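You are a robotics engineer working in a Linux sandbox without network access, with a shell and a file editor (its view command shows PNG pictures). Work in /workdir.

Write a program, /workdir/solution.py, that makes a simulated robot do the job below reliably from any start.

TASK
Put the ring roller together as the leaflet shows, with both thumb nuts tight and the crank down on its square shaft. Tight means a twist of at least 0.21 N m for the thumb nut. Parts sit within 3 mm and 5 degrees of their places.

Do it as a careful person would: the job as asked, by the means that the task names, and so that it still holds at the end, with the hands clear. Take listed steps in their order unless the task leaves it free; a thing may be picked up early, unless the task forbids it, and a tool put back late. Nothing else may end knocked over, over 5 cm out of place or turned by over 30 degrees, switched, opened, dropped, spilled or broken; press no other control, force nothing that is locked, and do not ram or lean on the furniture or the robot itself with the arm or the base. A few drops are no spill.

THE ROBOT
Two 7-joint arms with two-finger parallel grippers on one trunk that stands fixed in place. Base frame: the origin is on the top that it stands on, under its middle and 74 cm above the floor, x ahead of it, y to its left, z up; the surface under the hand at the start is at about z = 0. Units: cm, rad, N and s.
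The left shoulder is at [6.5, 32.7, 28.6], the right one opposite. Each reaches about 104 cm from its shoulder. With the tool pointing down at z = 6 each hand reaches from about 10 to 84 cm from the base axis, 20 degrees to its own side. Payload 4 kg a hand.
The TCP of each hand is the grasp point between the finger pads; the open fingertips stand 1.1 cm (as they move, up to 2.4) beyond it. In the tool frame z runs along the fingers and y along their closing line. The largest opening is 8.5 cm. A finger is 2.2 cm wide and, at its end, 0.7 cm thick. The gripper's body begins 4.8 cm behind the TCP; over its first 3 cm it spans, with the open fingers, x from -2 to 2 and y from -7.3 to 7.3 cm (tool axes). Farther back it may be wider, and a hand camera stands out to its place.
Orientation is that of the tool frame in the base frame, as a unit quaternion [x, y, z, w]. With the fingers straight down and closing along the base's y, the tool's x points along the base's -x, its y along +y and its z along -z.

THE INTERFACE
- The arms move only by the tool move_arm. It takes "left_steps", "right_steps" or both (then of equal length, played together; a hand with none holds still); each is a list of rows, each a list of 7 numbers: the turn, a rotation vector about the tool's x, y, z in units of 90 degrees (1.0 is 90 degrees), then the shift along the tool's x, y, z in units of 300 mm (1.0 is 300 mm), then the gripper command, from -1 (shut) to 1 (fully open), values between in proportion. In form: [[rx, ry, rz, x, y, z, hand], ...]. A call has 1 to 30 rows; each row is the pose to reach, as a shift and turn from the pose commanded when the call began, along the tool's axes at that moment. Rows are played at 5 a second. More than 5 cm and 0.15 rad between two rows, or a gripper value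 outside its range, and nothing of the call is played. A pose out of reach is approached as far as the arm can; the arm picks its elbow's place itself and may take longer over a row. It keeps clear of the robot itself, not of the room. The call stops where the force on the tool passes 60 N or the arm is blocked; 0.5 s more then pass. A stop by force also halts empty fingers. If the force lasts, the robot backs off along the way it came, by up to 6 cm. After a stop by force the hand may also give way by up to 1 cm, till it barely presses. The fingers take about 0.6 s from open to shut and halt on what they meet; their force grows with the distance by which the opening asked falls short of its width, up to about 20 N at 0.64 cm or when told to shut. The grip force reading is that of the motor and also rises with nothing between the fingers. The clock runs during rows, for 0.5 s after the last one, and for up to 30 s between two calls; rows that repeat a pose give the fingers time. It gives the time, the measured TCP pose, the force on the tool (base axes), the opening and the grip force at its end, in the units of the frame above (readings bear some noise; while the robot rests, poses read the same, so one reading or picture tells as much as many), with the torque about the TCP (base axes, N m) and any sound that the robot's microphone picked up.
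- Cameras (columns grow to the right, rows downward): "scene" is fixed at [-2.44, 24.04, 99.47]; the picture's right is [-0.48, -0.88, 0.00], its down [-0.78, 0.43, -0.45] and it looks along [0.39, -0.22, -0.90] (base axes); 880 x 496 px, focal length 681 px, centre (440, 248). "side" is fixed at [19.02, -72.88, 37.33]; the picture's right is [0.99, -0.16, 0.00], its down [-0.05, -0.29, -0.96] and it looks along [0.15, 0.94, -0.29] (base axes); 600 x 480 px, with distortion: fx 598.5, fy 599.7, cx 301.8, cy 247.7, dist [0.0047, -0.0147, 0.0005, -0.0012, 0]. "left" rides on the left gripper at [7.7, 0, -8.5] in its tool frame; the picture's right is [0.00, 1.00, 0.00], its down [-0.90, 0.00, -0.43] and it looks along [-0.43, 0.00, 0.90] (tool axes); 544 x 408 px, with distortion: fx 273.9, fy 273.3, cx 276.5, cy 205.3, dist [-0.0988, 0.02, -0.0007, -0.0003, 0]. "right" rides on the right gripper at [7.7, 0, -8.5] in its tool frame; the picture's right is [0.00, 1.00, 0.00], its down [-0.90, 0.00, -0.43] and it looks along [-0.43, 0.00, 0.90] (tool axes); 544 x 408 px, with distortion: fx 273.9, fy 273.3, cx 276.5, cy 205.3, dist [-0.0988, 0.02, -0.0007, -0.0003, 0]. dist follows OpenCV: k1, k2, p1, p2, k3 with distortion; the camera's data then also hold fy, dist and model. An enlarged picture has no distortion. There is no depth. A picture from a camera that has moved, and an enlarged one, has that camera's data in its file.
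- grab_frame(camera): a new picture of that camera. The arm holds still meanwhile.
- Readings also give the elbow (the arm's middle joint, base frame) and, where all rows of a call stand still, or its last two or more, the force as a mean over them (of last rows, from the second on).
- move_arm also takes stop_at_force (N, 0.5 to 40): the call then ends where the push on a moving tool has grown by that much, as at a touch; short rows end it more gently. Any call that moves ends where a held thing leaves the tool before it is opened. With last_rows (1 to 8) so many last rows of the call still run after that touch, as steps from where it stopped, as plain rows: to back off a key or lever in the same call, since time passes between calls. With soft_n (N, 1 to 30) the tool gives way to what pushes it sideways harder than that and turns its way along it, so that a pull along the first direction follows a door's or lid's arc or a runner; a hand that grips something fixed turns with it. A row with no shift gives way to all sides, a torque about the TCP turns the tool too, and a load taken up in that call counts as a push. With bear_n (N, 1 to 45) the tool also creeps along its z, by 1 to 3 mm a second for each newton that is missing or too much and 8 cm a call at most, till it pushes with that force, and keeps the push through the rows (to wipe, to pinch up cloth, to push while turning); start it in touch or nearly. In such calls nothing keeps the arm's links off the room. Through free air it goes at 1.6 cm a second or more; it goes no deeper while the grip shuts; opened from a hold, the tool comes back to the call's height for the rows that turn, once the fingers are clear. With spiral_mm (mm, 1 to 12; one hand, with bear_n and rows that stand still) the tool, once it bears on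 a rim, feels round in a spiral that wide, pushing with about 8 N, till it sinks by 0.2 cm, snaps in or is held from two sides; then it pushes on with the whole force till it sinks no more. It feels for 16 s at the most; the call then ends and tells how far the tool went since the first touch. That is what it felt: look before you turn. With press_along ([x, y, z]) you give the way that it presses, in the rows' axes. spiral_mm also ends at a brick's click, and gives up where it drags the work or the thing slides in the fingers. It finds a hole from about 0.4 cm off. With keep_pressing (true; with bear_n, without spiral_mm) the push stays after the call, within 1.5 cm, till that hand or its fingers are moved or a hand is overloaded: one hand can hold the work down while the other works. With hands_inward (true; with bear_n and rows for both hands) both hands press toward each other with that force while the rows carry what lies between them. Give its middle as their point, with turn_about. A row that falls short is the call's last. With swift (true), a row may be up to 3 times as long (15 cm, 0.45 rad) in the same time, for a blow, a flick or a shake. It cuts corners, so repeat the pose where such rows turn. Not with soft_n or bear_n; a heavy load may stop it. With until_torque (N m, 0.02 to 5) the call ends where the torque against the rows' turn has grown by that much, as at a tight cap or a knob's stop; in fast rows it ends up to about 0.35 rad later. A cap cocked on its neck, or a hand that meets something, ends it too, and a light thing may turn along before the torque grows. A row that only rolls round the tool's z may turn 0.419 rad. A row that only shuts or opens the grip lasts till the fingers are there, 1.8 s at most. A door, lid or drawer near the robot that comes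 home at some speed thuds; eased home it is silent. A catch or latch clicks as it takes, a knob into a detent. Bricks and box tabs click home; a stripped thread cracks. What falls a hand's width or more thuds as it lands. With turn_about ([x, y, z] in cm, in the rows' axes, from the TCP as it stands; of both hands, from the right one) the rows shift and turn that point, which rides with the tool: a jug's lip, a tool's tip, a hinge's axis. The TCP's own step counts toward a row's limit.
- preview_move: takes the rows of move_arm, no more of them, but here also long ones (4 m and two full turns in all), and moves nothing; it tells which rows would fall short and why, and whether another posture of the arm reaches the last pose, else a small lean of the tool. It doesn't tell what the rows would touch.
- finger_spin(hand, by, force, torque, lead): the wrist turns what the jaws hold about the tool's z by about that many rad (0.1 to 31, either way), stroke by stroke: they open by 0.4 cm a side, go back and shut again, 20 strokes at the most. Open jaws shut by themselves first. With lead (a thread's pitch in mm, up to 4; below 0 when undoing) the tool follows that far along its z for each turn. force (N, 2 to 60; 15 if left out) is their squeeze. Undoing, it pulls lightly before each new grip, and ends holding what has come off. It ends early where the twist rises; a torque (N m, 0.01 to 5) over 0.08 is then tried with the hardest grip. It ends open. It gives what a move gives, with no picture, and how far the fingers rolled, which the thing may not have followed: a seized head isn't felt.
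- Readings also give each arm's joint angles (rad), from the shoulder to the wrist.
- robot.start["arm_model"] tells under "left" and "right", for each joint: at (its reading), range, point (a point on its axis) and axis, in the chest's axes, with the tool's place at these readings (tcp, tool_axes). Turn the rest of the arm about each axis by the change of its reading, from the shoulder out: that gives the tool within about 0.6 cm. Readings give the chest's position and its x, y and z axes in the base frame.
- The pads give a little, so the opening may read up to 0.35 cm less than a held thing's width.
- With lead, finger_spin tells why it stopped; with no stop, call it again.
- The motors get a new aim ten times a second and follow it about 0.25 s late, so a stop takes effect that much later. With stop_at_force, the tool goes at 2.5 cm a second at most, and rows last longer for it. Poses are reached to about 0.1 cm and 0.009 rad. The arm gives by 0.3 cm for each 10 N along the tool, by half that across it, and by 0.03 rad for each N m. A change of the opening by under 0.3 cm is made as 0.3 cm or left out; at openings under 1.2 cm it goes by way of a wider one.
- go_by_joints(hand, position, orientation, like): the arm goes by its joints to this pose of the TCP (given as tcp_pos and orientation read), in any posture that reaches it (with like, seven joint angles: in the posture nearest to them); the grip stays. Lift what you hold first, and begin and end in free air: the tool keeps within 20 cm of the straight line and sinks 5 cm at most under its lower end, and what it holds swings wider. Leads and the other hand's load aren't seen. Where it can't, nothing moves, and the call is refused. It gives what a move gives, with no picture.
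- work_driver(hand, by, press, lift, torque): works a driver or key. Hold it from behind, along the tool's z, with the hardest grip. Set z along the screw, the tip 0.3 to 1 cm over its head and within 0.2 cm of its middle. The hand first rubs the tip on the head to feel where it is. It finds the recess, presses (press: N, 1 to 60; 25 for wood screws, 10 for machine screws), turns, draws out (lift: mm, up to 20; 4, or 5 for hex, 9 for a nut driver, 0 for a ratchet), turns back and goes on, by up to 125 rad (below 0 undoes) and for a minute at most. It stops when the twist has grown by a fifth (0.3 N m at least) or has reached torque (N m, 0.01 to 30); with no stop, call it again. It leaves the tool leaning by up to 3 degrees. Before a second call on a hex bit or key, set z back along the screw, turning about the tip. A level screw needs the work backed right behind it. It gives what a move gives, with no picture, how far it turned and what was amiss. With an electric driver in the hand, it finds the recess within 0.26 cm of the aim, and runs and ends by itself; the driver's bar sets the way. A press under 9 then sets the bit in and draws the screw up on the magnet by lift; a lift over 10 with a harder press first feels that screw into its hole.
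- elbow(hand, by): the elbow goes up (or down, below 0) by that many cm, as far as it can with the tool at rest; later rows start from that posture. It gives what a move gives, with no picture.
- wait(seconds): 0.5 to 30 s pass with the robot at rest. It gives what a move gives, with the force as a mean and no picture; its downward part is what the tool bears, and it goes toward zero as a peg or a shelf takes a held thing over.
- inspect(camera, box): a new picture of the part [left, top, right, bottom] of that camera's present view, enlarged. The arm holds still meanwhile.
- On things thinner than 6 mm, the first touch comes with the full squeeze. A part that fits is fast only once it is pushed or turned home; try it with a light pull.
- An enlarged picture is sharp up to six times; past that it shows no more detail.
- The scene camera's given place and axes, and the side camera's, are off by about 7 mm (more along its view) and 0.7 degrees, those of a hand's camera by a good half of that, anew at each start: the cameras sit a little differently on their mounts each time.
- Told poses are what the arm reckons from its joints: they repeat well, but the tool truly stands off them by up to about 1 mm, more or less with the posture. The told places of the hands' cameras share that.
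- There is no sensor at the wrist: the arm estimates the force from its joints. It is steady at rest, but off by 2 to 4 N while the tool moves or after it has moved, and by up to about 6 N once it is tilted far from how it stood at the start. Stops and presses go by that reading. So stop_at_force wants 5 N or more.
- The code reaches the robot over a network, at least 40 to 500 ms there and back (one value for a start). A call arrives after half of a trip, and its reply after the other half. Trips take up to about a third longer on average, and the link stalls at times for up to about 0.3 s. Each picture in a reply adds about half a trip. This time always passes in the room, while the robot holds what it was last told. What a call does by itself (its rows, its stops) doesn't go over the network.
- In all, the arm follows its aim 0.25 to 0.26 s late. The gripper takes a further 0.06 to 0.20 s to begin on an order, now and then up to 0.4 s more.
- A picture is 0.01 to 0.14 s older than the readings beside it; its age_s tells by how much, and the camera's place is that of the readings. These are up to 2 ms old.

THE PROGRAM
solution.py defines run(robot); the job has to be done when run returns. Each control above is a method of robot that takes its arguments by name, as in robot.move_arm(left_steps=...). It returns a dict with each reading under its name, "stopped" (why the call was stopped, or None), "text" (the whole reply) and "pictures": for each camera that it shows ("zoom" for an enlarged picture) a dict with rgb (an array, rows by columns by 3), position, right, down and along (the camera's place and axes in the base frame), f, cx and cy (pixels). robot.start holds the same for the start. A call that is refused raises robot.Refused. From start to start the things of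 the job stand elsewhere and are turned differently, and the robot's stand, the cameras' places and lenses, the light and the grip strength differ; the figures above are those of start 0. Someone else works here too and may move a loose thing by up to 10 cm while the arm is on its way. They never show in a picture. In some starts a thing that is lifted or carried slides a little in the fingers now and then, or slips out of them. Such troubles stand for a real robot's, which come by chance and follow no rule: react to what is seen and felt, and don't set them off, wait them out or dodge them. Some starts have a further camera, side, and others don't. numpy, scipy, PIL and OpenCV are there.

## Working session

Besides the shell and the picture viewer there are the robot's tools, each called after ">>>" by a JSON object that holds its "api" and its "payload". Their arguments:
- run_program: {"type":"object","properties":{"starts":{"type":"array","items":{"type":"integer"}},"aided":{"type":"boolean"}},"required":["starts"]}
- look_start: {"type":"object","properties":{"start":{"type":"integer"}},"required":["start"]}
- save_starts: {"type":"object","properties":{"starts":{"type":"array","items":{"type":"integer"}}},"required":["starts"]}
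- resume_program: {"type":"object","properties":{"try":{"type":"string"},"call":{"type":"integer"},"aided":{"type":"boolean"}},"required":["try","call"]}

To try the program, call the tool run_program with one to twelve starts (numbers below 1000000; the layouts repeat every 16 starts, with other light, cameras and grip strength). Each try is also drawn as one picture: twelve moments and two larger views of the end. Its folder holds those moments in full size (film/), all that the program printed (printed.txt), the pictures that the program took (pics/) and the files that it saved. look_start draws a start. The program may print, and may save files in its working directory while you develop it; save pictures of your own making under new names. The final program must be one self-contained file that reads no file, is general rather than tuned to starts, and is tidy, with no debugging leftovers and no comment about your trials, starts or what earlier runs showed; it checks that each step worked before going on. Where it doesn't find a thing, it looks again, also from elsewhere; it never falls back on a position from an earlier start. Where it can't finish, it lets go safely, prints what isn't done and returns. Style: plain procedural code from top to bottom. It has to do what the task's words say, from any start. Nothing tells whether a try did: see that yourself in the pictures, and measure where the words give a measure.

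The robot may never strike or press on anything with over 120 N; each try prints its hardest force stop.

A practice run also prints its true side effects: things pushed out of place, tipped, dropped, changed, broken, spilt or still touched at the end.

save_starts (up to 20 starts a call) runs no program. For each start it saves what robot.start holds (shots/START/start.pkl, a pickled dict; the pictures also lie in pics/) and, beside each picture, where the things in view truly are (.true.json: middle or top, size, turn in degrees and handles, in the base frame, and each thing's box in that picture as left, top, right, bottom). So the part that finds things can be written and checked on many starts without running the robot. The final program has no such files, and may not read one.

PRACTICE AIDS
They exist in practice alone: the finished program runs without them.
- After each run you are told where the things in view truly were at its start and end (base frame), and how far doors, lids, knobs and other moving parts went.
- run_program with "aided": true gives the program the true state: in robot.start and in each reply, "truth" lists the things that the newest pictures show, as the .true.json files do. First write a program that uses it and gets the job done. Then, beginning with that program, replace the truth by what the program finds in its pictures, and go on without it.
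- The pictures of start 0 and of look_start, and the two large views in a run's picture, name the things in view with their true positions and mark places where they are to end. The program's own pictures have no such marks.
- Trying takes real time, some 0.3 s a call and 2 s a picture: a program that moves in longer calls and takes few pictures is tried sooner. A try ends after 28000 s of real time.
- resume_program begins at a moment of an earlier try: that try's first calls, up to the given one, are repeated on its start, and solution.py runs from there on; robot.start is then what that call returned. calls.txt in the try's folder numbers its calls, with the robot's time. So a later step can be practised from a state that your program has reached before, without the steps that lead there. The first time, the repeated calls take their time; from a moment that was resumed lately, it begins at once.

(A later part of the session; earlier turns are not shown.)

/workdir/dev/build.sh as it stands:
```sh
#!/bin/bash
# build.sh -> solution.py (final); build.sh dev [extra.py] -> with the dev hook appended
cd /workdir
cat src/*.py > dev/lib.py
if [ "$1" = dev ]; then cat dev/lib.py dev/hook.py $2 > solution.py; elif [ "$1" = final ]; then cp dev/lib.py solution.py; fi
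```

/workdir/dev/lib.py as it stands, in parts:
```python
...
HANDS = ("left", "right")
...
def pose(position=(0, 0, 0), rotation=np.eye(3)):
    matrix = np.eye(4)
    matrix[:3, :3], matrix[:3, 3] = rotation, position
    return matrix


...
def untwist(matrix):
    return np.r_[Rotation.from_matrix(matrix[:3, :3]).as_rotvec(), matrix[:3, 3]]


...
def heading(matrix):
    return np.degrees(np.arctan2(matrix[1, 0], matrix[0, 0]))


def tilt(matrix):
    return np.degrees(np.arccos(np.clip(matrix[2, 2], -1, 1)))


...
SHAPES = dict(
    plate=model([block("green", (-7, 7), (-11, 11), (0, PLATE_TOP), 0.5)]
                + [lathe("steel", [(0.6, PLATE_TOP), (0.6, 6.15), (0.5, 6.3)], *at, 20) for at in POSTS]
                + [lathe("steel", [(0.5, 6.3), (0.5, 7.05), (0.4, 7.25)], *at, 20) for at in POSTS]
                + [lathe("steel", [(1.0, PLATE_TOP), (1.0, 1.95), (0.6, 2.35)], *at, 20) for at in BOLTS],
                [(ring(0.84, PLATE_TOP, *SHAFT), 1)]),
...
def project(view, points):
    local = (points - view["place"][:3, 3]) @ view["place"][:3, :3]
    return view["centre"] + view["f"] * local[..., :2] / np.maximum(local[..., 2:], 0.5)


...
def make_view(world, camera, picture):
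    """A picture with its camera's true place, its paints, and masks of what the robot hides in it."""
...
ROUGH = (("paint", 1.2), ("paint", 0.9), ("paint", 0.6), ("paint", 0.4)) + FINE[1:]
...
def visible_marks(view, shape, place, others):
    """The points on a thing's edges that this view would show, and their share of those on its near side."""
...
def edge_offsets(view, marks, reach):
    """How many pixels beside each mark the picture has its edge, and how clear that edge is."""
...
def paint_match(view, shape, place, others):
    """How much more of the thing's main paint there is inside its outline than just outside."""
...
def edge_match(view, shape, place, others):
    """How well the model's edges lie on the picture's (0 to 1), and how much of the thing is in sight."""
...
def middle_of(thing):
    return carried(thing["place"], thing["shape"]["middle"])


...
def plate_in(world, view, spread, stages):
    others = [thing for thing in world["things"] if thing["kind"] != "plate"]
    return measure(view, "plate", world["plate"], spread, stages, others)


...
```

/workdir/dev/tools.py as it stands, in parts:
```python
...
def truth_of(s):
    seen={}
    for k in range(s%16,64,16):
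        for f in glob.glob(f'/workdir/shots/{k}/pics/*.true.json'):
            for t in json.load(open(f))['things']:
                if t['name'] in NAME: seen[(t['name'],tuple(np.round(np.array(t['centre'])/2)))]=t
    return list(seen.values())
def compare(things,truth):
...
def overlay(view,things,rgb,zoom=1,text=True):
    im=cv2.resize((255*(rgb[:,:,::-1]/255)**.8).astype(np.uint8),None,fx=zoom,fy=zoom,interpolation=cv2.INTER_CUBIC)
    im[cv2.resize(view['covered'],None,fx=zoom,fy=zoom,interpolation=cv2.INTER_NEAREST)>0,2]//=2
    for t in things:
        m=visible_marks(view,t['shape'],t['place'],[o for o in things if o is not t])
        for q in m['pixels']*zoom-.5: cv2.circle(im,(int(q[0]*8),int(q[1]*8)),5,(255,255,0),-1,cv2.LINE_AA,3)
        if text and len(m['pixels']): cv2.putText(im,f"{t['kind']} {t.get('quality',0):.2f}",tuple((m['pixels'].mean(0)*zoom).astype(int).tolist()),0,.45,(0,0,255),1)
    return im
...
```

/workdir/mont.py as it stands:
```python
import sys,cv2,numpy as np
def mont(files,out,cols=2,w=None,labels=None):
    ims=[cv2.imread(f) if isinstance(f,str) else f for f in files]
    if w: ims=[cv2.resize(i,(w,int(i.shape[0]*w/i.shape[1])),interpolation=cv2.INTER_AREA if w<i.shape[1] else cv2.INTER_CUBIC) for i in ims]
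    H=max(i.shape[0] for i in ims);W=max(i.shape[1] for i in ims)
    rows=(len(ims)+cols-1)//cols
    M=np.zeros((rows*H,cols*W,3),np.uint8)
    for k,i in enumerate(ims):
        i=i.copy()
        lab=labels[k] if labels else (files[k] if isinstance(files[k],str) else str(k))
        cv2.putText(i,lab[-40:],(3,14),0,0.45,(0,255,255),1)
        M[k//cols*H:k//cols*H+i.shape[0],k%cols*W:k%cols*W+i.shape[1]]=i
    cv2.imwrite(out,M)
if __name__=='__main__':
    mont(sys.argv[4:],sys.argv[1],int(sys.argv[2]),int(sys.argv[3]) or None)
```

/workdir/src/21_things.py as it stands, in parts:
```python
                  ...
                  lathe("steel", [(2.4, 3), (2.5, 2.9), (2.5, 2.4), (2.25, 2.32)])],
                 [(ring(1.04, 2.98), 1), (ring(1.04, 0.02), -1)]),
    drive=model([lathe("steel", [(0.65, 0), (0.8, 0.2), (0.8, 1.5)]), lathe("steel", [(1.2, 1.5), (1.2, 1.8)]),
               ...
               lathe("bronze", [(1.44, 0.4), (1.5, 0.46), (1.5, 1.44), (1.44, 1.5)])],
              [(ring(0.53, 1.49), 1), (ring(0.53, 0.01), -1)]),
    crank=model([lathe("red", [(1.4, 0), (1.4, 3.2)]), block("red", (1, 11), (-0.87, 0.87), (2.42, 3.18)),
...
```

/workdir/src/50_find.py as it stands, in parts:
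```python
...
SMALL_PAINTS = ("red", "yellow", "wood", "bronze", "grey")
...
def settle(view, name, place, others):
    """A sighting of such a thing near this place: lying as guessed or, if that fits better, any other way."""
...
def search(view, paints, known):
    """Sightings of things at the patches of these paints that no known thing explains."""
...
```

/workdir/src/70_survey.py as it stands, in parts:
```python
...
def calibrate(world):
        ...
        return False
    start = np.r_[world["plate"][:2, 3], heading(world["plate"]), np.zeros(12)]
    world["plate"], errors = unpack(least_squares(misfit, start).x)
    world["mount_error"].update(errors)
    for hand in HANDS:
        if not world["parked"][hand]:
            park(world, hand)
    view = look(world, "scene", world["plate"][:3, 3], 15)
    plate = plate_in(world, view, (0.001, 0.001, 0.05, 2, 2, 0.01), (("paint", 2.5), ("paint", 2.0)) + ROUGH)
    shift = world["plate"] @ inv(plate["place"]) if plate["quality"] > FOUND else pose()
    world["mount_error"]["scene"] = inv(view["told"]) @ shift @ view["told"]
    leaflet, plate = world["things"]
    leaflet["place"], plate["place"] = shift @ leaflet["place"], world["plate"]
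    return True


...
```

```bash
cd /workdir && cat >> dev/tools.py <<'E'
def records(d):
    f=open(f'/workdir/runs/{d}/rec.pkl','rb');out=[]
    while True:
        try: n,k,r=pickle.load(f)
        except EOFError: break
        if 'refused' in r: continue
        out.append((n,k,r))
    return out
def unpack(r):
    r=dict(r)
    if 'pictures' in r: r['pictures']={c:dict(p,rgb=cv2.imdecode(p['rgb'],1)) for c,p in r['pictures'].items()}
    return r
def fat(x):
    if isinstance(x,dict):
        x={k:fat(v) for k,v in x.items()}
        if 'kind' in x: x['shape']=SHAPES[x['kind']]
    if isinstance(x,list): return [fat(v) for v in x]
    return x
def world_of(d,name='world.pkl'): return fat(pickle.load(open(f'/workdir/runs/{d}/{name}','rb')))
def view_at(w,recs,n):
    w['reading']=next(r for _,_,r in recs[n::-1] if 'left_tcp_pos' in r)
    p=unpack(recs[n][2])['pictures']['zoom']
    return make_view(w,recs[n][1]['camera'],p),p['rgb']
def brief(t): return '%s%s t%.0f h%.0f q%.2f s%.2f'%(t['kind'],middle_of(t),tilt(t['place']),heading(t['place']),t['quality'],t.get('share',0))
E
grep -n "inspect\|calibrate" runs/008_start1/log.txt | cut -c1-330 | head -20; grep -n "inspect\|calibrate" runs/008_start12/log.txt | cut -c1-330 | head -20; grep -n "inspect\|calibrate" runs/008_start5/log.txt | cut -c1-330 | head -20; python - <<'E'
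import sys; sys.path.insert(0,'/workdir/dev')
from tools import *
R=records('008_start1');print(R[6][2].keys(), R[6][2]['text']); print(R[0][2]['truth'][:3])
E
```

```text
7:[  17.3] #7 inspect {'camera': 'scene', 'box': [0, 0, 880, 496]}
12:[  23.2] #9 inspect {'camera': 'left', 'box': [127, 54, 426, 279]}
16:[  29.5] #12 inspect {'camera': 'left', 'box': [127, 52, 425, 276]}
21:[  42.2] #16 inspect {'camera': 'right', 'box': [128, 54, 426, 277]}
25:[  49.2] #19 inspect {'camera': 'right', 'box': [126, 51, 425, 275]}
29:[  56.1] #22 inspect {'camera': 'scene', 'box': [348, 123, 585, 257]}
31:[  56.1]   <calibrate> cpu 2.5 (True, array([31.11, -3.99,  0.  ]), np.float64(0.026288691611040155), {'scene': array([ 0.,  0., -0.,  0.,  0.,  0.]), 'right': array([ 0.37,  0.39, -0.3 , -0.08, -0.16, -0.34]), 'left': array([-0.02,  0.14,  0.6 ,  0.06, -0.01,  0.65]), 'side': array([0., 0., 0., 0., 0., 0.])})
32:[  56.1] #23 inspect {'camera': 'scene', 'box': [0, 0, 880, 496]}
33:[  56.1] #24 inspect {'camera': 'scene', 'box': [446, 101, 620, 199]}
46:[  56.1] #25 inspect {'camera': 'scene', 'box': [488, 190, 668, 292]}
65:[  56.1] #26 inspect {'camera': 'scene', 'box': [62, 346, 255, 455]}
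84:[  56.1] #27 inspect {'camera': 'scene', 'box': [295, 145, 472, 244]}
93:[  56.1] #28 inspect {'camera': 'scene', 'box': [255, 247, 440, 351]}
111:[  56.1] #29 inspect {'camera': 'scene', 'box': [236, 298, 424, 405]}
120:[  56.1] #30 inspect {'camera': 'scene', 'box': [200, 47, 369, 143]}
122:[  56.1] #31 inspect {'camera': 'scene', 'box': [171, 68, 341, 165]}
133:[  56.1] #32 inspect {'camera': 'scene', 'box': [595, 271, 782, 376]}
135:[  56.1] #33 inspect {'camera': 'scene', 'box': [180, 312, 370, 418]}
143:[  56.1] #34 inspect {'camera': 'scene', 'box': [70, 125, 246, 224]}
158:[  68.2] #36 inspect {'camera': 'left', 'box': [0, 0, 544, 408]}
7:[  18.3] #7 inspect {'camera': 'scene', 'box': [0, 0, 880, 496]}
12:[  25.3] #9 inspect {'camera': 'right', 'box': [125, 51, 424, 276]}
16:[  33.0] #12 inspect {'camera': 'right', 'box': [127, 51, 425, 275]}
21:[  46.2] #16 inspect {'camera': 'left', 'box': [127, 53, 425, 277]}
25:[  53.2] #19 inspect {'camera': 'left', 'box': [126, 52, 426, 276]}
29:[  61.2] #22 inspect {'camera': 'scene', 'box': [311, 168, 560, 308]}
31:[  61.2]   <calibrate> cpu 2.4 (True, array([26.12,  0.98,  0.  ]), np.float64(0.13567865762944703), {'scene': array([ 0., -0., -0.,  0.,  0.,  0.]), 'right': array([ 0.26,  0.24, -0.02,  0.05, -0.64, -0.04]), 'left': array([-0.4 , -0.09, -0.07,  0.41, -0.13,  0.34]), 'side': array([0., 0., 0., 0., 0., 0.])})
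32:[  61.2] #23 inspect {'camera': 'scene', 'box': [0, 0, 880, 496]}
33:[  61.2] #24 inspect {'camera': 'scene', 'box': [450, 198, 636, 304]}
63:[  61.2] #25 inspect {'camera': 'scene', 'box': [429, 116, 609, 217]}
70:[  61.2] #26 inspect {'camera': 'scene', 'box': [258, 164, 441, 268]}
75:[  61.2] #27 inspect {'camera': 'scene', 'box': [318, 282, 512, 392]}
6:[  14.2] #6 inspect {'camera': 'scene', 'box': [0, 0, 880, 496]}
11:[  21.3] #8 inspect {'camera': 'right', 'box': [125, 51, 424, 275]}
15:[  28.8] #11 inspect {'camera': 'right', 'box': [127, 52, 425, 276]}
20:[  41.8] #15 inspect {'camera': 'left', 'box': [126, 52, 425, 276]}
24:[  49.3] #18 inspect {'camera': 'left', 'box': [126, 52, 425, 276]}
28:[  56.9] #21 inspect {'camera': 'scene', 'box': [333, 241, 589, 386]}
30:[  56.9]   <calibrate> cpu 2.4 (True, array([31.3 , 15.95,  0.  ]), np.float64(0.1697289207410542), {'scene': array([-0.03, -0.02, -0.07, -0.25,  1.97, -0.46]), 'right': array([ 0.48, -0.16, -0.26,  0.23, -0.22, -0.71]), 'left': array([-0.06,  0.32,  0.27,  0.14,  0.01,  0.19]), 'side': array([0., 0., 0., 0., 0., 0.])})
31:[  56.9] #22 inspect {'camera': 'scene', 'box': [0, 0, 880, 496]}
32:[  56.9] #23 inspect {'camera': 'scene', 'box': [399, 275, 589, 383]}
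55:[  56.9] #24 inspect {'camera': 'scene', 'box': [266, 192, 452, 297]}
63:[  56.9] #25 inspect {'camera': 'scene', 'box': [251, 297, 444, 405]}
80:[  56.9] #26 inspect {'camera': 'scene', 'box': [389, 174, 573, 278]}
83:[  56.9] #27 inspect {'camera': 'scene', 'box': [539, 231, 727, 337]}
94:[  56.9] #28 inspect {'camera': 'scene', 'box': [454, 242, 643, 348]}
102:[  56.9] #29 inspect {'camera': 'scene', 'box': [506, 154, 690, 257]}
110:[  56.9] #30 inspect {'camera': 'scene', 'box': [570, 380, 768, 492]}
119:[  56.9] #31 inspect {'camera': 'scene', 'box': [563, 383, 762, 496]}
129:[  56.9] #32 inspect {'camera': 'scene', 'box': [600, 365, 796, 475]}
134:[  56.9] #33 inspect {'camera': 'scene', 'box': [653, 383, 851, 496]}
143:[  56.9] #34 inspect {'camera': 'scene', 'box': [653, 382, 854, 496]}
dict_keys(['stopped', 'text', 'clock', 'left_tcp_pos', 'left_orientation', 'left_force', 'left_moment', 'left_gripper_width', 'left_grasp_force', 'left_joint angles', 'left_elbow', 'right_tcp_pos', 'right_orientation', 'right_force', 'right_moment', 'right_gripper_width', 'right_grasp_force', 'right_joint angles', 'right_elbow', "right joints allow a turn about the tool's z of", 'chest position', 'chest axes', 'truth', 'pictures']) clock: 17.3
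left_tcp_pos: [19.93, 63.99, 32.61]
left_orientation: [0.844, 0.536, 0.001, 0.0]
left_force: [0.0, -1.5, -0.4]
left_moment: [0.32, -0.05, 0.02]
left_gripper_width: 8.53
left_grasp_force: 0.1
left_joint angles: [-0.703, 0.072, 0.489, 1.73, -0.035, 1.346, 0.068]
left_elbow: [8.12, 35.61, 70.51]
right_tcp_pos: [20.03, -64.1, 32.56]
right_orientation: [0.843, -0.538, -0.002, -0.002]
right_force: [-2.4, 0.3, 0.6]
right_moment: [-0.16, -0.27, 0.02]
right_gripper_width: 8.53
right_grasp_force: 0.1
right_joint angles: [-0.627, 0.084, 0.579, 1.724, -0.049, 1.354, 0.08]
right_elbow: [8.7, -35.81, 70.48]
right joints allow a turn about the tool's z of: [3.142, -2.967]
chest position: [-0.01, 0.0, 28.57]
chest axes: [[1.0, 0.0, 0.0], [0.0, 1.0, 0.0], [0.0, 0.0, 1.0]]
[{'name': 'bronze bush', 'centre': [12.6, 25.6, 1.8], 'size': [2.9, 2.9, 3.5], 'yaw': -37.0, 'tilt': 0, 'foot_top_z': [0.0, 3.5]}, {'name': 'grooved roller', 'centre': [44.8, -0.6, 1.5], 'size': [5.0, 5.0, 3.0], 'yaw': -71.0, 'tilt': 0, 'foot_top_z': [0.0, 3.0]}, {'name': 'bronze bush', 'centre': [39.5, 17.1, 1.8], 'size': [2.9, 2.9, 3.5], 'yaw': -179.0, 'tilt': 0, 'foot_top_z': [0.0, 3.5]}]
```

```bash
cd /workdir && python - <<'E'
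import sys; sys.path.insert(0,'/workdir/dev')
from tools import *
R=records('008_start1')
for i,(n,k,r) in enumerate(R[:12]): print(i,n,{c:len(p['rgb']) for c,p in r.get('pictures',{}).items()}, r.get('clock'))
print(R[7][2]['text']); print(R[7][2].keys())
E
ls runs/008_start1/pics | head; tail -30 runs/008_start1/printed.txt | cut -c1-300
```

```text
0 start {'scene': 659368, 'right': 297332, 'left': 320583, 'side': 451466} 0.0
1 move_arm {} 0.9
2 move_arm {} 6.0
3 move_arm {} 8.7
4 move_arm {} 9.5
5 move_arm {} 14.7
6 move_arm {} 17.3
7 inspect {'zoom': 648397} None
8 move_arm {} 23.2
9 inspect {'zoom': 286465} None
10 move_arm {} 28.5
11 move_arm {} 29.5
1.00 times; it has an f, cx and cy of its own
dict_keys(['stopped', 'text', '1.00 times; it has an f, cx and cy of its own', 'truth', 'pictures'])
000_left.json
000_left.png
000_right.json
000_right.png
000_scene.json
000_scene.png
000_side.json
000_side.png
009_zoom.json
009_zoom.png
True 56.1
106.2 real 371.9696846008301
leaflet[61.4  -3.71 13.3 ] t0 h0 q23.13 s0.00
plate[31.11 -3.99  3.62] t0 h0 q0.76 s1.00
crank[ 36.91 -19.05   1.6 ] t23 h152 q0.79 s1.00
crank_rest[ 33.91 -25.98   1.73] t1 h-97 q0.50 s0.94
roller[43.06 -0.78  1.5 ] t0 h1 q0.68 s0.43
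roller_rest[ 25.67 -38.69   1.09] t0 h-0 q0.80 s0.51
drive[14.81 -7.46  4.43] t0 h44 q0.61 s0.86
bush[11.4  25.52  1.75] t0 h-1 q0.84 s1.00
roller[15.4   9.81  1.49] t1 h2 q0.58 s1.00
bush[12.49 25.67  1.75] t0 h-1 q0.60 s0.79
bush[39.32 17.12  1.73] t0 h3 q0.71 s1.00
nut[34.14 14.6   0.75] t0 h0 q0.75 s1.00
nut[45.49 20.79  0.74] t0 h-0 q0.75 s1.00
roller_rest[ 27.47 -38.99   1.1 ] t0 h0 q0.58 s0.42
bridge[ 18.73 -24.93   0.35] t0 h24 q0.74 s1.00
roller[16.26  9.67  0.87] t16 h-0 q0.60 s0.51
```

```bash
cd /workdir && cat > dev/t_align.py <<'E'
from tools import *
for d in ('008_start1','008_start5','008_start12','008_start14'):
    R=records(d);w=world_of(d);s=int(d.split('start')[1])
    idx=[i for i,(n,k,r) in enumerate(R) if n=='inspect' and k['camera']=='scene']
    leaf=w['things'][0]
    for sp in ((0.012,0.012,0.012,2,2,1.5),(0.004,0.004,0.012,2,2,1.5)):
        w['mount_error']['scene']=np.eye(4);w['things']=[leaf]
        v,rgb=view_at(w,R,idx[1])
        pl=plate_in(w,v,sp,(("paint", 2.5), ("paint", 2.0)) + ROUGH)
        sh=w['plate']@inv(pl['place']);w['mount_error']['scene']=inv(v['told'])@sh@v['told']
        print(d,sp[0],brief(pl),untwist(w['mount_error']['scene'])*(57,57,57,1,1,1))
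        w['things'].append(dict(pl,place=w['plate'],seated=True))
        for i in idx[3:]:
            v,rgb=view_at(w,R,i);w['things']+=search(v,SMALL_PAINTS,w['things'])
        print('   ',compare(w['things'],truth_of(s)))
    el=[(r[h+'_elbow'][2],) for n,k,r in R for h in HANDS if n=='move_arm'];print('elbow min',min(el))
E
python dev/t_align.py
```

```text
008_start1 0.012 plate[29.92 -4.16  2.78] t0 h-0 q0.83 s1.00 [ 0.39  0.16 -0.49 -0.56 -0.52 -0.5 ]
    bush:0.2/q0.85 roller:0.2/q0.70 bush:0.1/q0.83 roller:0.1/q0.62 drive:0.1/q0.68 bridge:0.1/q0.92 crank:0.6/q0.80 nut:0.2/q0.82 nut:0.1/q0.81 leaflet:1.5/q23.13 crank_rest:0.2/q0.64 roller_rest:0.1/q0.91
008_start1 0.004 plate[29.92 -4.16  2.77] t0 h-0 q0.83 s1.00 [ 0.29  0.11 -0.49 -0.46 -0.7  -0.54]
    bush:0.2/q0.85 roller:0.2/q0.70 bush:0.1/q0.83 roller:0.1/q0.63 drive:0.1/q0.68 bridge:0.1/q0.92 crank:0.6/q0.80 nut:0.2/q0.82 nut:0.1/q0.81 leaflet:1.5/q23.13 crank_rest:0.2/q0.64 roller_rest:0.1/q0.90
elbow min (61.11,)
008_start5 0.012 plate[29.39 16.26  4.44] t1 h-0 q0.78 s1.00 [-0.74 -0.4  -0.12  0.67  0.27  0.49]
    bush:0.1/q0.80 roller:MISS bush:0.2/q0.82 roller:MISS drive:0.2/q0.65 bridge:0.2/q0.83 crank:0.7/q0.76 nut:0.1/q0.69 nut:0.1/q0.65 leaflet:1.0/q16.97 crank_rest:0.2/q0.70 roller_rest:0.2/q0.75
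008_start5 0.004 plate[29.38 16.26  4.46] t0 h-0 q0.77 s1.00 [-0.34 -0.22 -0.14  0.22  1.24  0.43]
    bush:0.1/q0.80 roller:MISS bush:0.1/q0.81 roller:MISS drive:0.2/q0.61 bridge:0.2/q0.83 crank:0.7/q0.76 nut:0.1/q0.69 nut:0.1/q0.65 leaflet:1.0/q16.97 crank_rest:0.2/q0.68 roller_rest:0.2/q0.74
elbow min (61.0,)
008_start12 0.012 plate[24.93  0.97  2.37] t0 h-0 q0.89 s1.00 [ 0.36 -0.22 -0.2  -0.05 -0.69 -0.97]
    bush:0.2/q0.83 roller:0.1/q0.57 bush:0.2/q0.87 roller:0.1/q0.75 drive:0.1/q0.73 bridge:0.1/q0.81 crank:1.3/q0.67/TILT2vs14 nut:0.1/q0.80 nut:0.2/q0.69 leaflet:1.6/q23.90 crank_rest:0.2/q0.63 roller_rest:0.1/q0.72
008_start12 0.004 plate[24.93  0.97  2.36] t0 h-0 q0.89 s1.00 [ 0.24 -0.16 -0.21 -0.16 -0.91 -0.99]
    bush:0.2/q0.83 roller:0.1/q0.57 bush:0.1/q0.87 roller:0.1/q0.75 drive:0.1/q0.73 bridge:0.1/q0.81 crank:1.3/q0.67/TILT2vs14 nut:0.1/q0.81 nut:1.0/q0.76 leaflet:1.6/q23.90 crank_rest:0.2/q0.63 roller_rest:0.1/q0.73
elbow min (51.71,)
008_start14 0.012 plate[ 18.55 -25.07   4.02] t0 h179 q0.85 s1.00 [-0.18 -0.36 -0.32  0.17 -0.5   0.33]
    bush:0.1/q0.87 roller:0.1/q0.68 bush:0.1/q0.89 roller:0.2/q0.64 drive:0.2/q0.73 bridge:0.1/q0.89 crank:0.7/q0.81 nut:0.2/q0.83 nut:0.1/q0.85 roller_rest:0.2/q0.79 crank_rest:0.2/q0.67 EXTRA leaflet[ -4. -28.]q12.38
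008_start14 0.004 plate[ 18.55 -25.07   4.03] t0 h179 q0.85 s1.00 [-0.15 -0.32 -0.33  0.06 -0.42  0.36]
    bush:0.1/q0.87 roller:0.1/q0.68 bush:0.1/q0.88 roller:0.2/q0.64 drive:0.2/q0.72 bridge:0.1/q0.89 crank:0.7/q0.81 nut:0.2/q0.83 nut:0.1/q0.85 roller_rest:0.2/q0.79 crank_rest:0.2/q0.67 EXTRA leaflet[ -4. -28.]q12.38
elbow min (57.4,)
```

```bash
cd /workdir && sed -n 32,200p runs/008_start5/log.txt | cut -c1-200 | grep -v "q0.[0-3]" | head -90; cat > dev/t_v.py <<'E'
from tools import *
d=sys.argv[1];R=records(d);w=world_of(d);ims=[]
for i in map(int,sys.argv[2:]):
    v,rgb=view_at(w,R,i);ims.append(overlay(v,w['things'],rgb))
    ims.append(cv2.cvtColor((255*v['paints']['grey']).astype(np.uint8),cv2.COLOR_GRAY2BGR))
mont(ims,'/workdir/v/a.png',2,None,[str(i) for i in range(len(ims))])
E
python dev/t_v.py 008_start5 22 25
```

```text
[  56.9] #23 inspect {'camera': 'scene', 'box': [399, 275, 589, 383]}
[  56.9]   <measure> cpu 0.0 crank[36.3  22.75  5.69] t0 h147 q0.67 s1.00 sp0.01
[  56.9]   <measure> cpu 0.0 crank[36.11 22.9   3.79] t1 h147 q0.75 s1.00 sp0.30
[  56.9]   <measure> cpu 0.0 crank[37.96 21.68  5.86] t5 h-33 q0.40 s1.00 sp0.30
[  56.9]   <measure> cpu 0.0 nut[26.79 42.22  0.75] t0 h-0 q0.63 s0.48 sp0.01
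[  56.9]   <measure> cpu 0.0 nut[26.75 42.25  0.77] t4 h0 q0.60 s0.47 sp0.30
[  56.9]   <measure> cpu 0.0 roller[30.27 33.78  1.5 ] t1 h-1 q0.40 s1.00 sp0.01
[  56.9]   <search> cpu 1.0 ['crank[36.11 22.9   3.79] t1 h147 q0.75 s1.00', 'nut[26.79 42.22  0.75] t0 h-0 q0.63 s0.48']
[  56.9] #24 inspect {'camera': 'scene', 'box': [266, 192, 452, 297]}
[  56.9]   <measure> cpu 0.0 bridge[17.87 -5.33  0.55] t1 h98 q0.81 s1.00 sp0.01
[  56.9]   <measure> cpu 0.0 roller_rest[ 27.68 -19.22   1.1 ] t0 h0 q0.76 s0.56 sp0.01
[  56.9]   <measure> cpu 0.0 roller_rest[ 27.68 -19.22   1.1 ] t0 h90 q0.76 s0.56 sp0.01
[  56.9]   <measure> cpu 0.0 crank_rest[ 26.49 -23.12   1.81] t0 h-90 q0.41 s0.51 sp0.01
[  56.9]   <measure> cpu 0.0 bush[20.74  9.45  1.75] t1 h-0 q0.81 s1.00 sp0.01
[  56.9]   <search> cpu 0.3 ['bridge[17.87 -5.33  0.55] t1 h98 q0.81 s1.00', 'roller_rest[ 27.68 -19.22   1.1 ] t0 h90 q0.76 s0.56', 'bush[20.74  9.45  1.75] t1 h-0 q0.81 s1.00']
[  56.9] #25 inspect {'camera': 'scene', 'box': [251, 297, 444, 405]}
[  56.9]   <measure> cpu 0.0 crank_rest[40.73 -7.68  1.72] t1 h-90 q0.77 s1.00 sp0.01
[  56.9]   <measure> cpu 0.0 roller[ 41.03 -20.78   1.5 ] t0 h2 q0.41 s1.00 sp0.01
[  56.9]   <measure> cpu 0.0 roller[ 40.97 -21.05   1.49] t13 h1 q0.53 s1.00 sp0.30
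[  56.9]   <measure> cpu 0.1 drive[ 41.17 -20.31   4.44] t1 h-9 q0.69 s1.00 sp0.01
[  56.9]   <measure> cpu 0.0 drive[ 41.05 -20.74   2.93] t14 h71 q0.52 s1.00 sp0.30
[  56.9]   <search> cpu 0.6 ['crank_rest[40.73 -7.68  1.72] t1 h-90 q0.77 s1.00', 'drive[ 41.17 -20.31   4.44] t1 h-9 q0.69 s1.00']
[  56.9] #26 inspect {'camera': 'scene', 'box': [389, 174, 573, 278]}
[  56.9]   <measure> cpu 0.0 bush[14.72 20.42  1.75] t0 h1 q0.82 s1.00 sp0.01
[  56.9]   <search> cpu 0.0 ['bush[14.72 20.42  1.75] t0 h1 q0.82 s1.00']
[  56.9] #27 inspect {'camera': 'scene', 'box': [539, 231, 727, 337]}
[  56.9]   <measure> cpu 0.0 nut[27.96 51.49  0.75] t0 h-2 q0.70 s1.00 sp0.01
[  56.9]   <measure> cpu 0.0 nut[28.03 51.37  1.22] t2 h-2 q0.71 s1.00 sp0.30
[  56.9]   <search> cpu 0.4 ['nut[27.96 51.49  0.75] t0 h-2 q0.70 s1.00']
[  56.9] #28 inspect {'camera': 'scene', 'box': [454, 242, 643, 348]}
[  56.9]   <measure> cpu 0.0 roller[30.27 33.77  1.5 ] t1 h-1 q0.45 s1.00 sp0.01
[  56.9]   <search> cpu 0.3 []
[  56.9] #29 inspect {'camera': 'scene', 'box': [506, 154, 690, 257]}
[  56.9]   <measure> cpu 0.0 roller[11.39 45.15  1.51] t0 h1 q0.44 s1.00 sp0.01
[  56.9]   <search> cpu 0.2 []
[  56.9] #30 inspect {'camera': 'scene', 'box': [570, 380, 768, 492]}
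[  56.9]   <search> cpu 0.3 []
[  56.9] #31 inspect {'camera': 'scene', 'box': [563, 383, 762, 496]}
[  56.9]   <search> cpu 0.3 []
[  56.9] #32 inspect {'camera': 'scene', 'box': [600, 365, 796, 475]}
[  56.9]   <search> cpu 0.1 []
[  56.9] #33 inspect {'camera': 'scene', 'box': [653, 383, 851, 496]}
[  56.9]   <search> cpu 0.2 []
[  56.9] #34 inspect {'camera': 'scene', 'box': [653, 382, 854, 496]}
[  56.9]   <search> cpu 0.2 []
[  71.6] #35 move_arm left 17  p [22.49, 2.43, 32.09] w 8.52 F [2.0, 0.1, -2.2] q [ 0.6  0.1 -0.6  1.7  0.1  1.3 -1.7]  left joints allow a turn about the tool's z of: [5.76, -1.396]
[  71.6] #36 inspect {'camera': 'left', 'box': [0, 0, 544, 408]}
[  71.6] #37 inspect {'camera': 'left', 'box': [0, 39, 214, 200]}
[  71.6]   <measure> cpu 0.0 roller[ 8.52 30.12  2.65] t75 h142 q0.63 s0.21 sp0.30
[  71.6]   <search> cpu 0.9 []
[  76.8] #38 move_arm left 13  p [24.36, 52.36, 31.92] w 8.52 F [2.1, -1.6, 0.4] q [-0.3 -0.1  0.5  1.9  0.1  1.3  0.2]  left joints allow a turn about the tool's z of: [4.189, -3.316]
[  76.8] #39 inspect {'camera': 'left', 'box': [0, 0, 544, 408]}
[  76.8] #40 inspect {'camera': 'left', 'box': [317, 0, 544, 170]}
[  76.8]   <measure> cpu 0.0 roller[30.34 33.72  1.47] t0 h1 q0.61 s0.73 sp0.01
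[  76.8]   <measure> cpu 0.0 roller[30.35 33.53  1.11] t3 h1 q0.59 s0.75 sp0.30
[  76.8]   <search> cpu 0.9 ['roller[30.34 33.72  1.47] t0 h1 q0.61 s0.73']
[  76.8] #41 inspect {'camera': 'left', 'box': [185, 158, 365, 293]}
```

```bash
cd /workdir && python dev/t_v.py 008_start5 22 28 29
```

```text
(no output)
```

View /workdir/v/a.png

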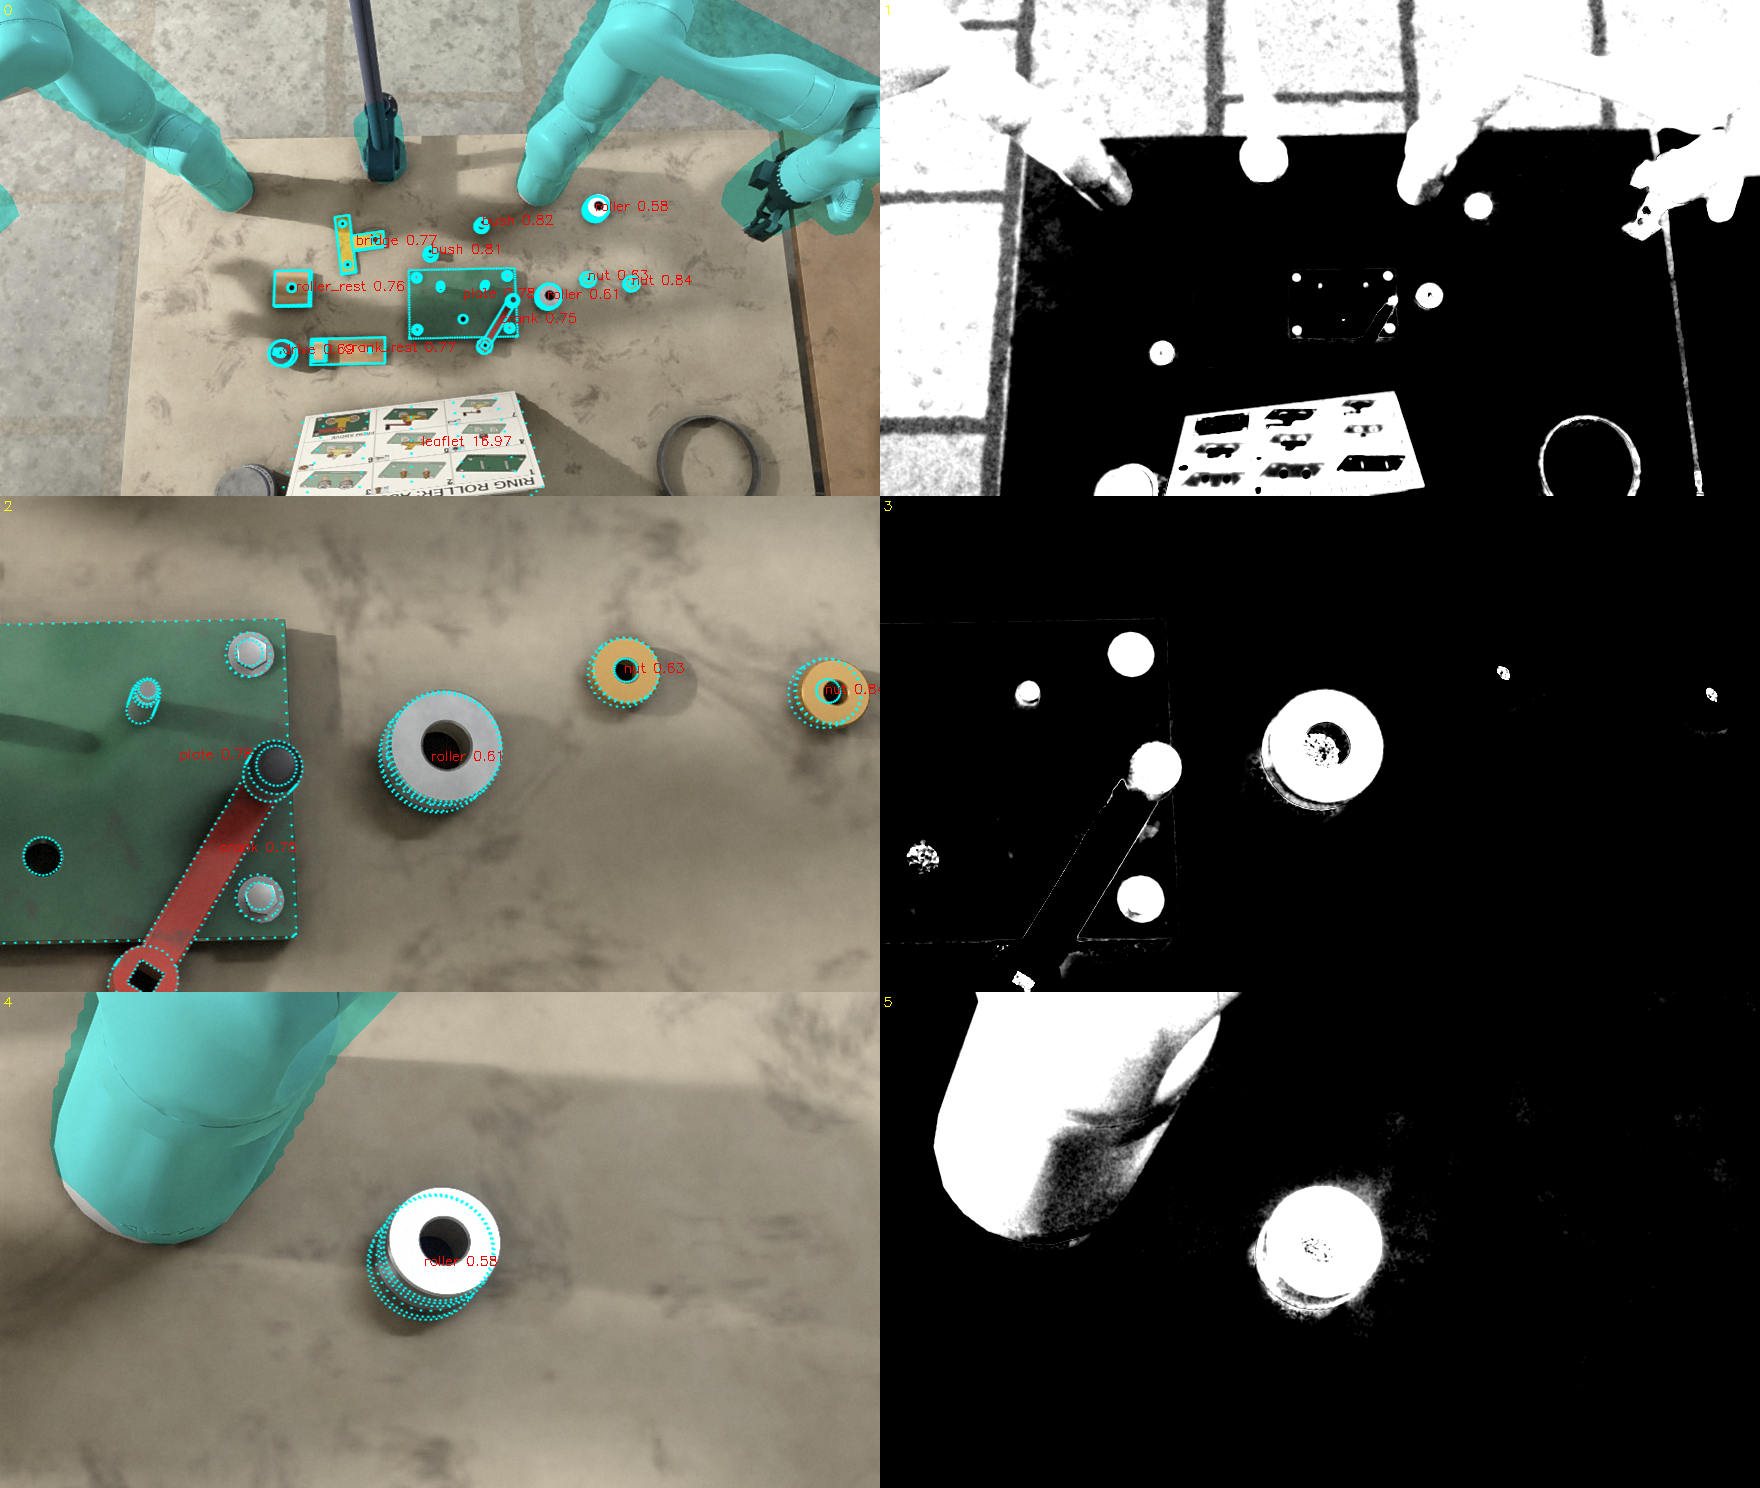

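```bash
cd /workdir && sed -i 's/\[(ring(1.04, 2.98), 1), (ring(1.04, 0.02), -1)\]/[(ring(1.04, 3), 1), (ring(1.04, 0), -1)]/; s/\[(ring(0.53, 1.49), 1), (ring(0.53, 0.01), -1)\]/[(ring(0.53, 1.5), 1), (ring(0.53, 0), -1)]/' src/21_things.py && sed -i 's/(0.001, 0.001, 0.05, 2, 2, 0.01)/(0.008, 0.008, 0.02, 2, 2, 1.5)/' src/70_survey.py && dev/build.sh lib && sed -i 's/for sp in ((0.012,0.012,0.012,2,2,1.5),(0.004,0.004,0.012,2,2,1.5))/for sp in ((0.008,0.008,0.02,2,2,1.5),)/' dev/t_align.py && python dev/t_align.py
```

```text
008_start1 0.008 plate[29.92 -4.16  2.78] t0 h-0 q0.83 s1.00 [ 0.37  0.15 -0.49 -0.54 -0.55 -0.5 ]
    bush:0.2/q0.85 roller:0.2/q0.67 bush:0.1/q0.83 roller:0.1/q0.71 drive:0.1/q0.68 bridge:0.1/q0.92 crank:0.6/q0.80 nut:0.2/q0.81 nut:0.1/q0.80 leaflet:1.5/q23.13 crank_rest:0.2/q0.64 roller_rest:0.1/q0.91
elbow min (61.11,)
008_start5 0.008 plate[29.39 16.26  4.44] t1 h-0 q0.78 s1.00 [-0.65 -0.36 -0.12  0.57  0.48  0.47]
    bush:0.1/q0.80 roller:MISS bush:0.2/q0.81 roller:MISS drive:0.2/q0.65 bridge:0.2/q0.83 crank:0.7/q0.76 nut:0.1/q0.69 nut:0.1/q0.65 leaflet:1.0/q16.97 crank_rest:0.2/q0.70 roller_rest:0.2/q0.75
elbow min (61.0,)
008_start12 0.008 plate[24.93  0.97  2.37] t0 h-0 q0.89 s1.00 [ 0.34 -0.21 -0.2  -0.07 -0.72 -0.97]
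    bush:0.2/q0.83 roller:0.1/q0.58 bush:0.2/q0.87 roller:0.1/q0.74 drive:0.1/q0.73 bridge:0.1/q0.81 crank:1.3/q0.67/TILT2vs14 nut:0.1/q0.80 nut:0.2/q0.69 leaflet:1.6/q23.90 crank_rest:0.2/q0.63 roller_rest:0.1/q0.72
elbow min (51.71,)
008_start14 0.008 plate[ 18.55 -25.07   4.02] t0 h179 q0.85 s1.00 [-0.18 -0.35 -0.32  0.16 -0.5   0.33]
    bush:0.1/q0.87 roller:0.1/q0.65 bush:0.1/q0.89 roller:0.2/q0.62 drive:0.2/q0.73 bridge:0.1/q0.89 crank:0.7/q0.81 nut:0.2/q0.82 nut:0.1/q0.85 roller_rest:0.2/q0.79 crank_rest:0.2/q0.67 EXTRA leaflet[ -4. -28.]q12.38
elbow min (57.4,)
```

```bash
cd /workdir && cat > dev/t_r.py <<'E'
from tools import *
ims=[]
for d,i,xy in (('008_start5',28,(30.3,33.8)),('008_start5',29,(11.3,45.1)),('008_start5',40,(30.3,33.8)),('008_start12',27,(26,21)),('008_start14',26,(25.2,-59)),('008_start1',33,(44.8,-.6))):
    R=records(d);w=world_of(d)
    idx=[j for j,(n,k,r) in enumerate(R) if n=='inspect' and k['camera']=='scene']
    w['mount_error']['scene']=np.eye(4);w['things']=[]
    v,rgb=view_at(w,R,idx[1]);pl=plate_in(w,v,(0.008,0.008,0.02,2,2,1.5),(("paint", 2.5), ("paint", 2.0)) + ROUGH)
    w['mount_error']['scene']=inv(v['told'])@w['plate']@inv(pl['place'])@v['told']
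    v,rgb=view_at(w,R,i);t=settle(v,'roller',pose((*xy,0)),[]);print(brief(t),edge_match(v,t['shape'],t['place'],[]),paint_match(v,t['shape'],t['place'],[]))
    c=project(v,middle_of(t));r=int(3.4*t['scale']);z=520/(2*r)
    M=np.array([[z,0,-(c[0]-r)*z],[0,z,-(c[1]-r)*z]]);im=cv2.warpAffine(rgb[:,:,::-1].copy(),M,(520,520),flags=cv2.INTER_CUBIC)
    m=visible_marks(v,t['shape'],t['place'],[]);o,cl=edge_offsets(v,m,max(.04*m['scale'],.8));g=np.sqrt(cl)*np.exp(-.5*(o/max(.04*m['scale'],.8))**2)
    for q,gg in zip((m['pixels']-.5)*z+M[:,2],g): cv2.circle(im,tuple(np.round(q).astype(int).tolist()),1,(0,int(255*gg),int(255*(1-gg))),-1)
    ims.append(im)
mont(ims,'/workdir/v/a.png',3,None,list('abcdef'))
E
python dev/t_r.py
```

```text
roller[30.22 33.63  1.5 ] t0 h-1 q0.39 s1.00 (np.float64(0.4020017856571315), np.float64(1.0)) 0.8970646243711123
roller[11.5 44.8  1.5] t0 h0 q0.37 s1.00 (np.float64(0.4032533869828742), np.float64(1.0)) 0.7225208224052824
roller[30.33 33.72  1.46] t0 h2 q0.59 s0.74 (np.float64(0.6161635923295581), np.float64(0.7432369015516931)) 0.8593528070982372
roller[25.39 21.11  1.5 ] t0 h1 q0.57 s0.57 (np.float64(0.5797195811627839), np.float64(0.5697594283237631)) 0.9491359728102906
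roller[ 25.25 -58.98   1.48] t0 h-0 q0.63 s0.91 (np.float64(0.6409311347909012), np.float64(0.9127926582710144)) 0.9215910898877683
roller[44.8 -0.6  1.5] t0 h0 q0.00 s0.00 (0.0, 0.0) 0.0Traceback (most recent call last):
  File "/workdir/dev/t_r.py", line 12, in <module>
    m=visible_marks(v,t['shape'],t['place'],[]);o,cl=edge_offsets(v,m,max(.04*m['scale'],.8));g=np.sqrt(cl)*np.exp(-.5*(o/max(.04*m['scale'],.8))**2)
                                                     ~~~~~~~~~~~~^^^^^^^^^^^^^^^^^^^^^^^^^^^^
  File "/workdir/dev/lib.py", line 416, in edge_offsets
    tones = np.mean([across(view["tones"], marks, steps, aside) for aside in (-1.5, 0, 1.5)], axis=0)
                     ~~~~~~^^^^^^^^^^^^^^^^^^^^^^^^^^^^^^^^^^^^
  File "/workdir/dev/lib.py", line 410, in across
    return cv2.remap(image, (pixels - 0.5).astype(np.float32), None, cv2.INTER_LINEAR, borderMode=cv2.BORDER_REPLICATE)
           ~~~~~~~~~^^^^^^^^^^^^^^^^^^^^^^^^^^^^^^^^^^^^^^^^^^^^^^^^^^^^^^^^^^^^^^^^^^^^^^^^^^^^^^^^^^^^^^^^^^^^^^^^^^^
cv2.error: OpenCV(4.12.0) /io/opencv/modules/imgproc/src/imgwarp.cpp:1703: error: (-215:Assertion failed) !_map1.empty() in function 'remap'
```

```bash
cd /workdir && sed -i "s/('008_start1',33,(44.8,-.6))/('008_start1',28,(16.6,9.8))/" dev/t_r.py && python dev/t_r.py
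```

```text
roller[30.22 33.63  1.5 ] t0 h-1 q0.39 s1.00 (np.float64(0.4020017856571315), np.float64(1.0)) 0.8970646243711123
roller[11.5 44.8  1.5] t0 h0 q0.37 s1.00 (np.float64(0.4032533869828742), np.float64(1.0)) 0.7225208224052824
roller[30.33 33.72  1.46] t0 h2 q0.59 s0.74 (np.float64(0.6161635923295581), np.float64(0.7432369015516931)) 0.8593528070982372
roller[25.39 21.11  1.5 ] t0 h1 q0.57 s0.57 (np.float64(0.5797195811627839), np.float64(0.5697594283237631)) 0.9491359728102906
roller[ 25.25 -58.98   1.48] t0 h-0 q0.63 s0.91 (np.float64(0.6409311347909012), np.float64(0.9127926582710144)) 0.9215910898877683
roller[16.59  9.88  1.5 ] t1 h1 q0.71 s1.00 (np.float64(0.7157839787596656), np.float64(1.0)) 0.965811031380781
```

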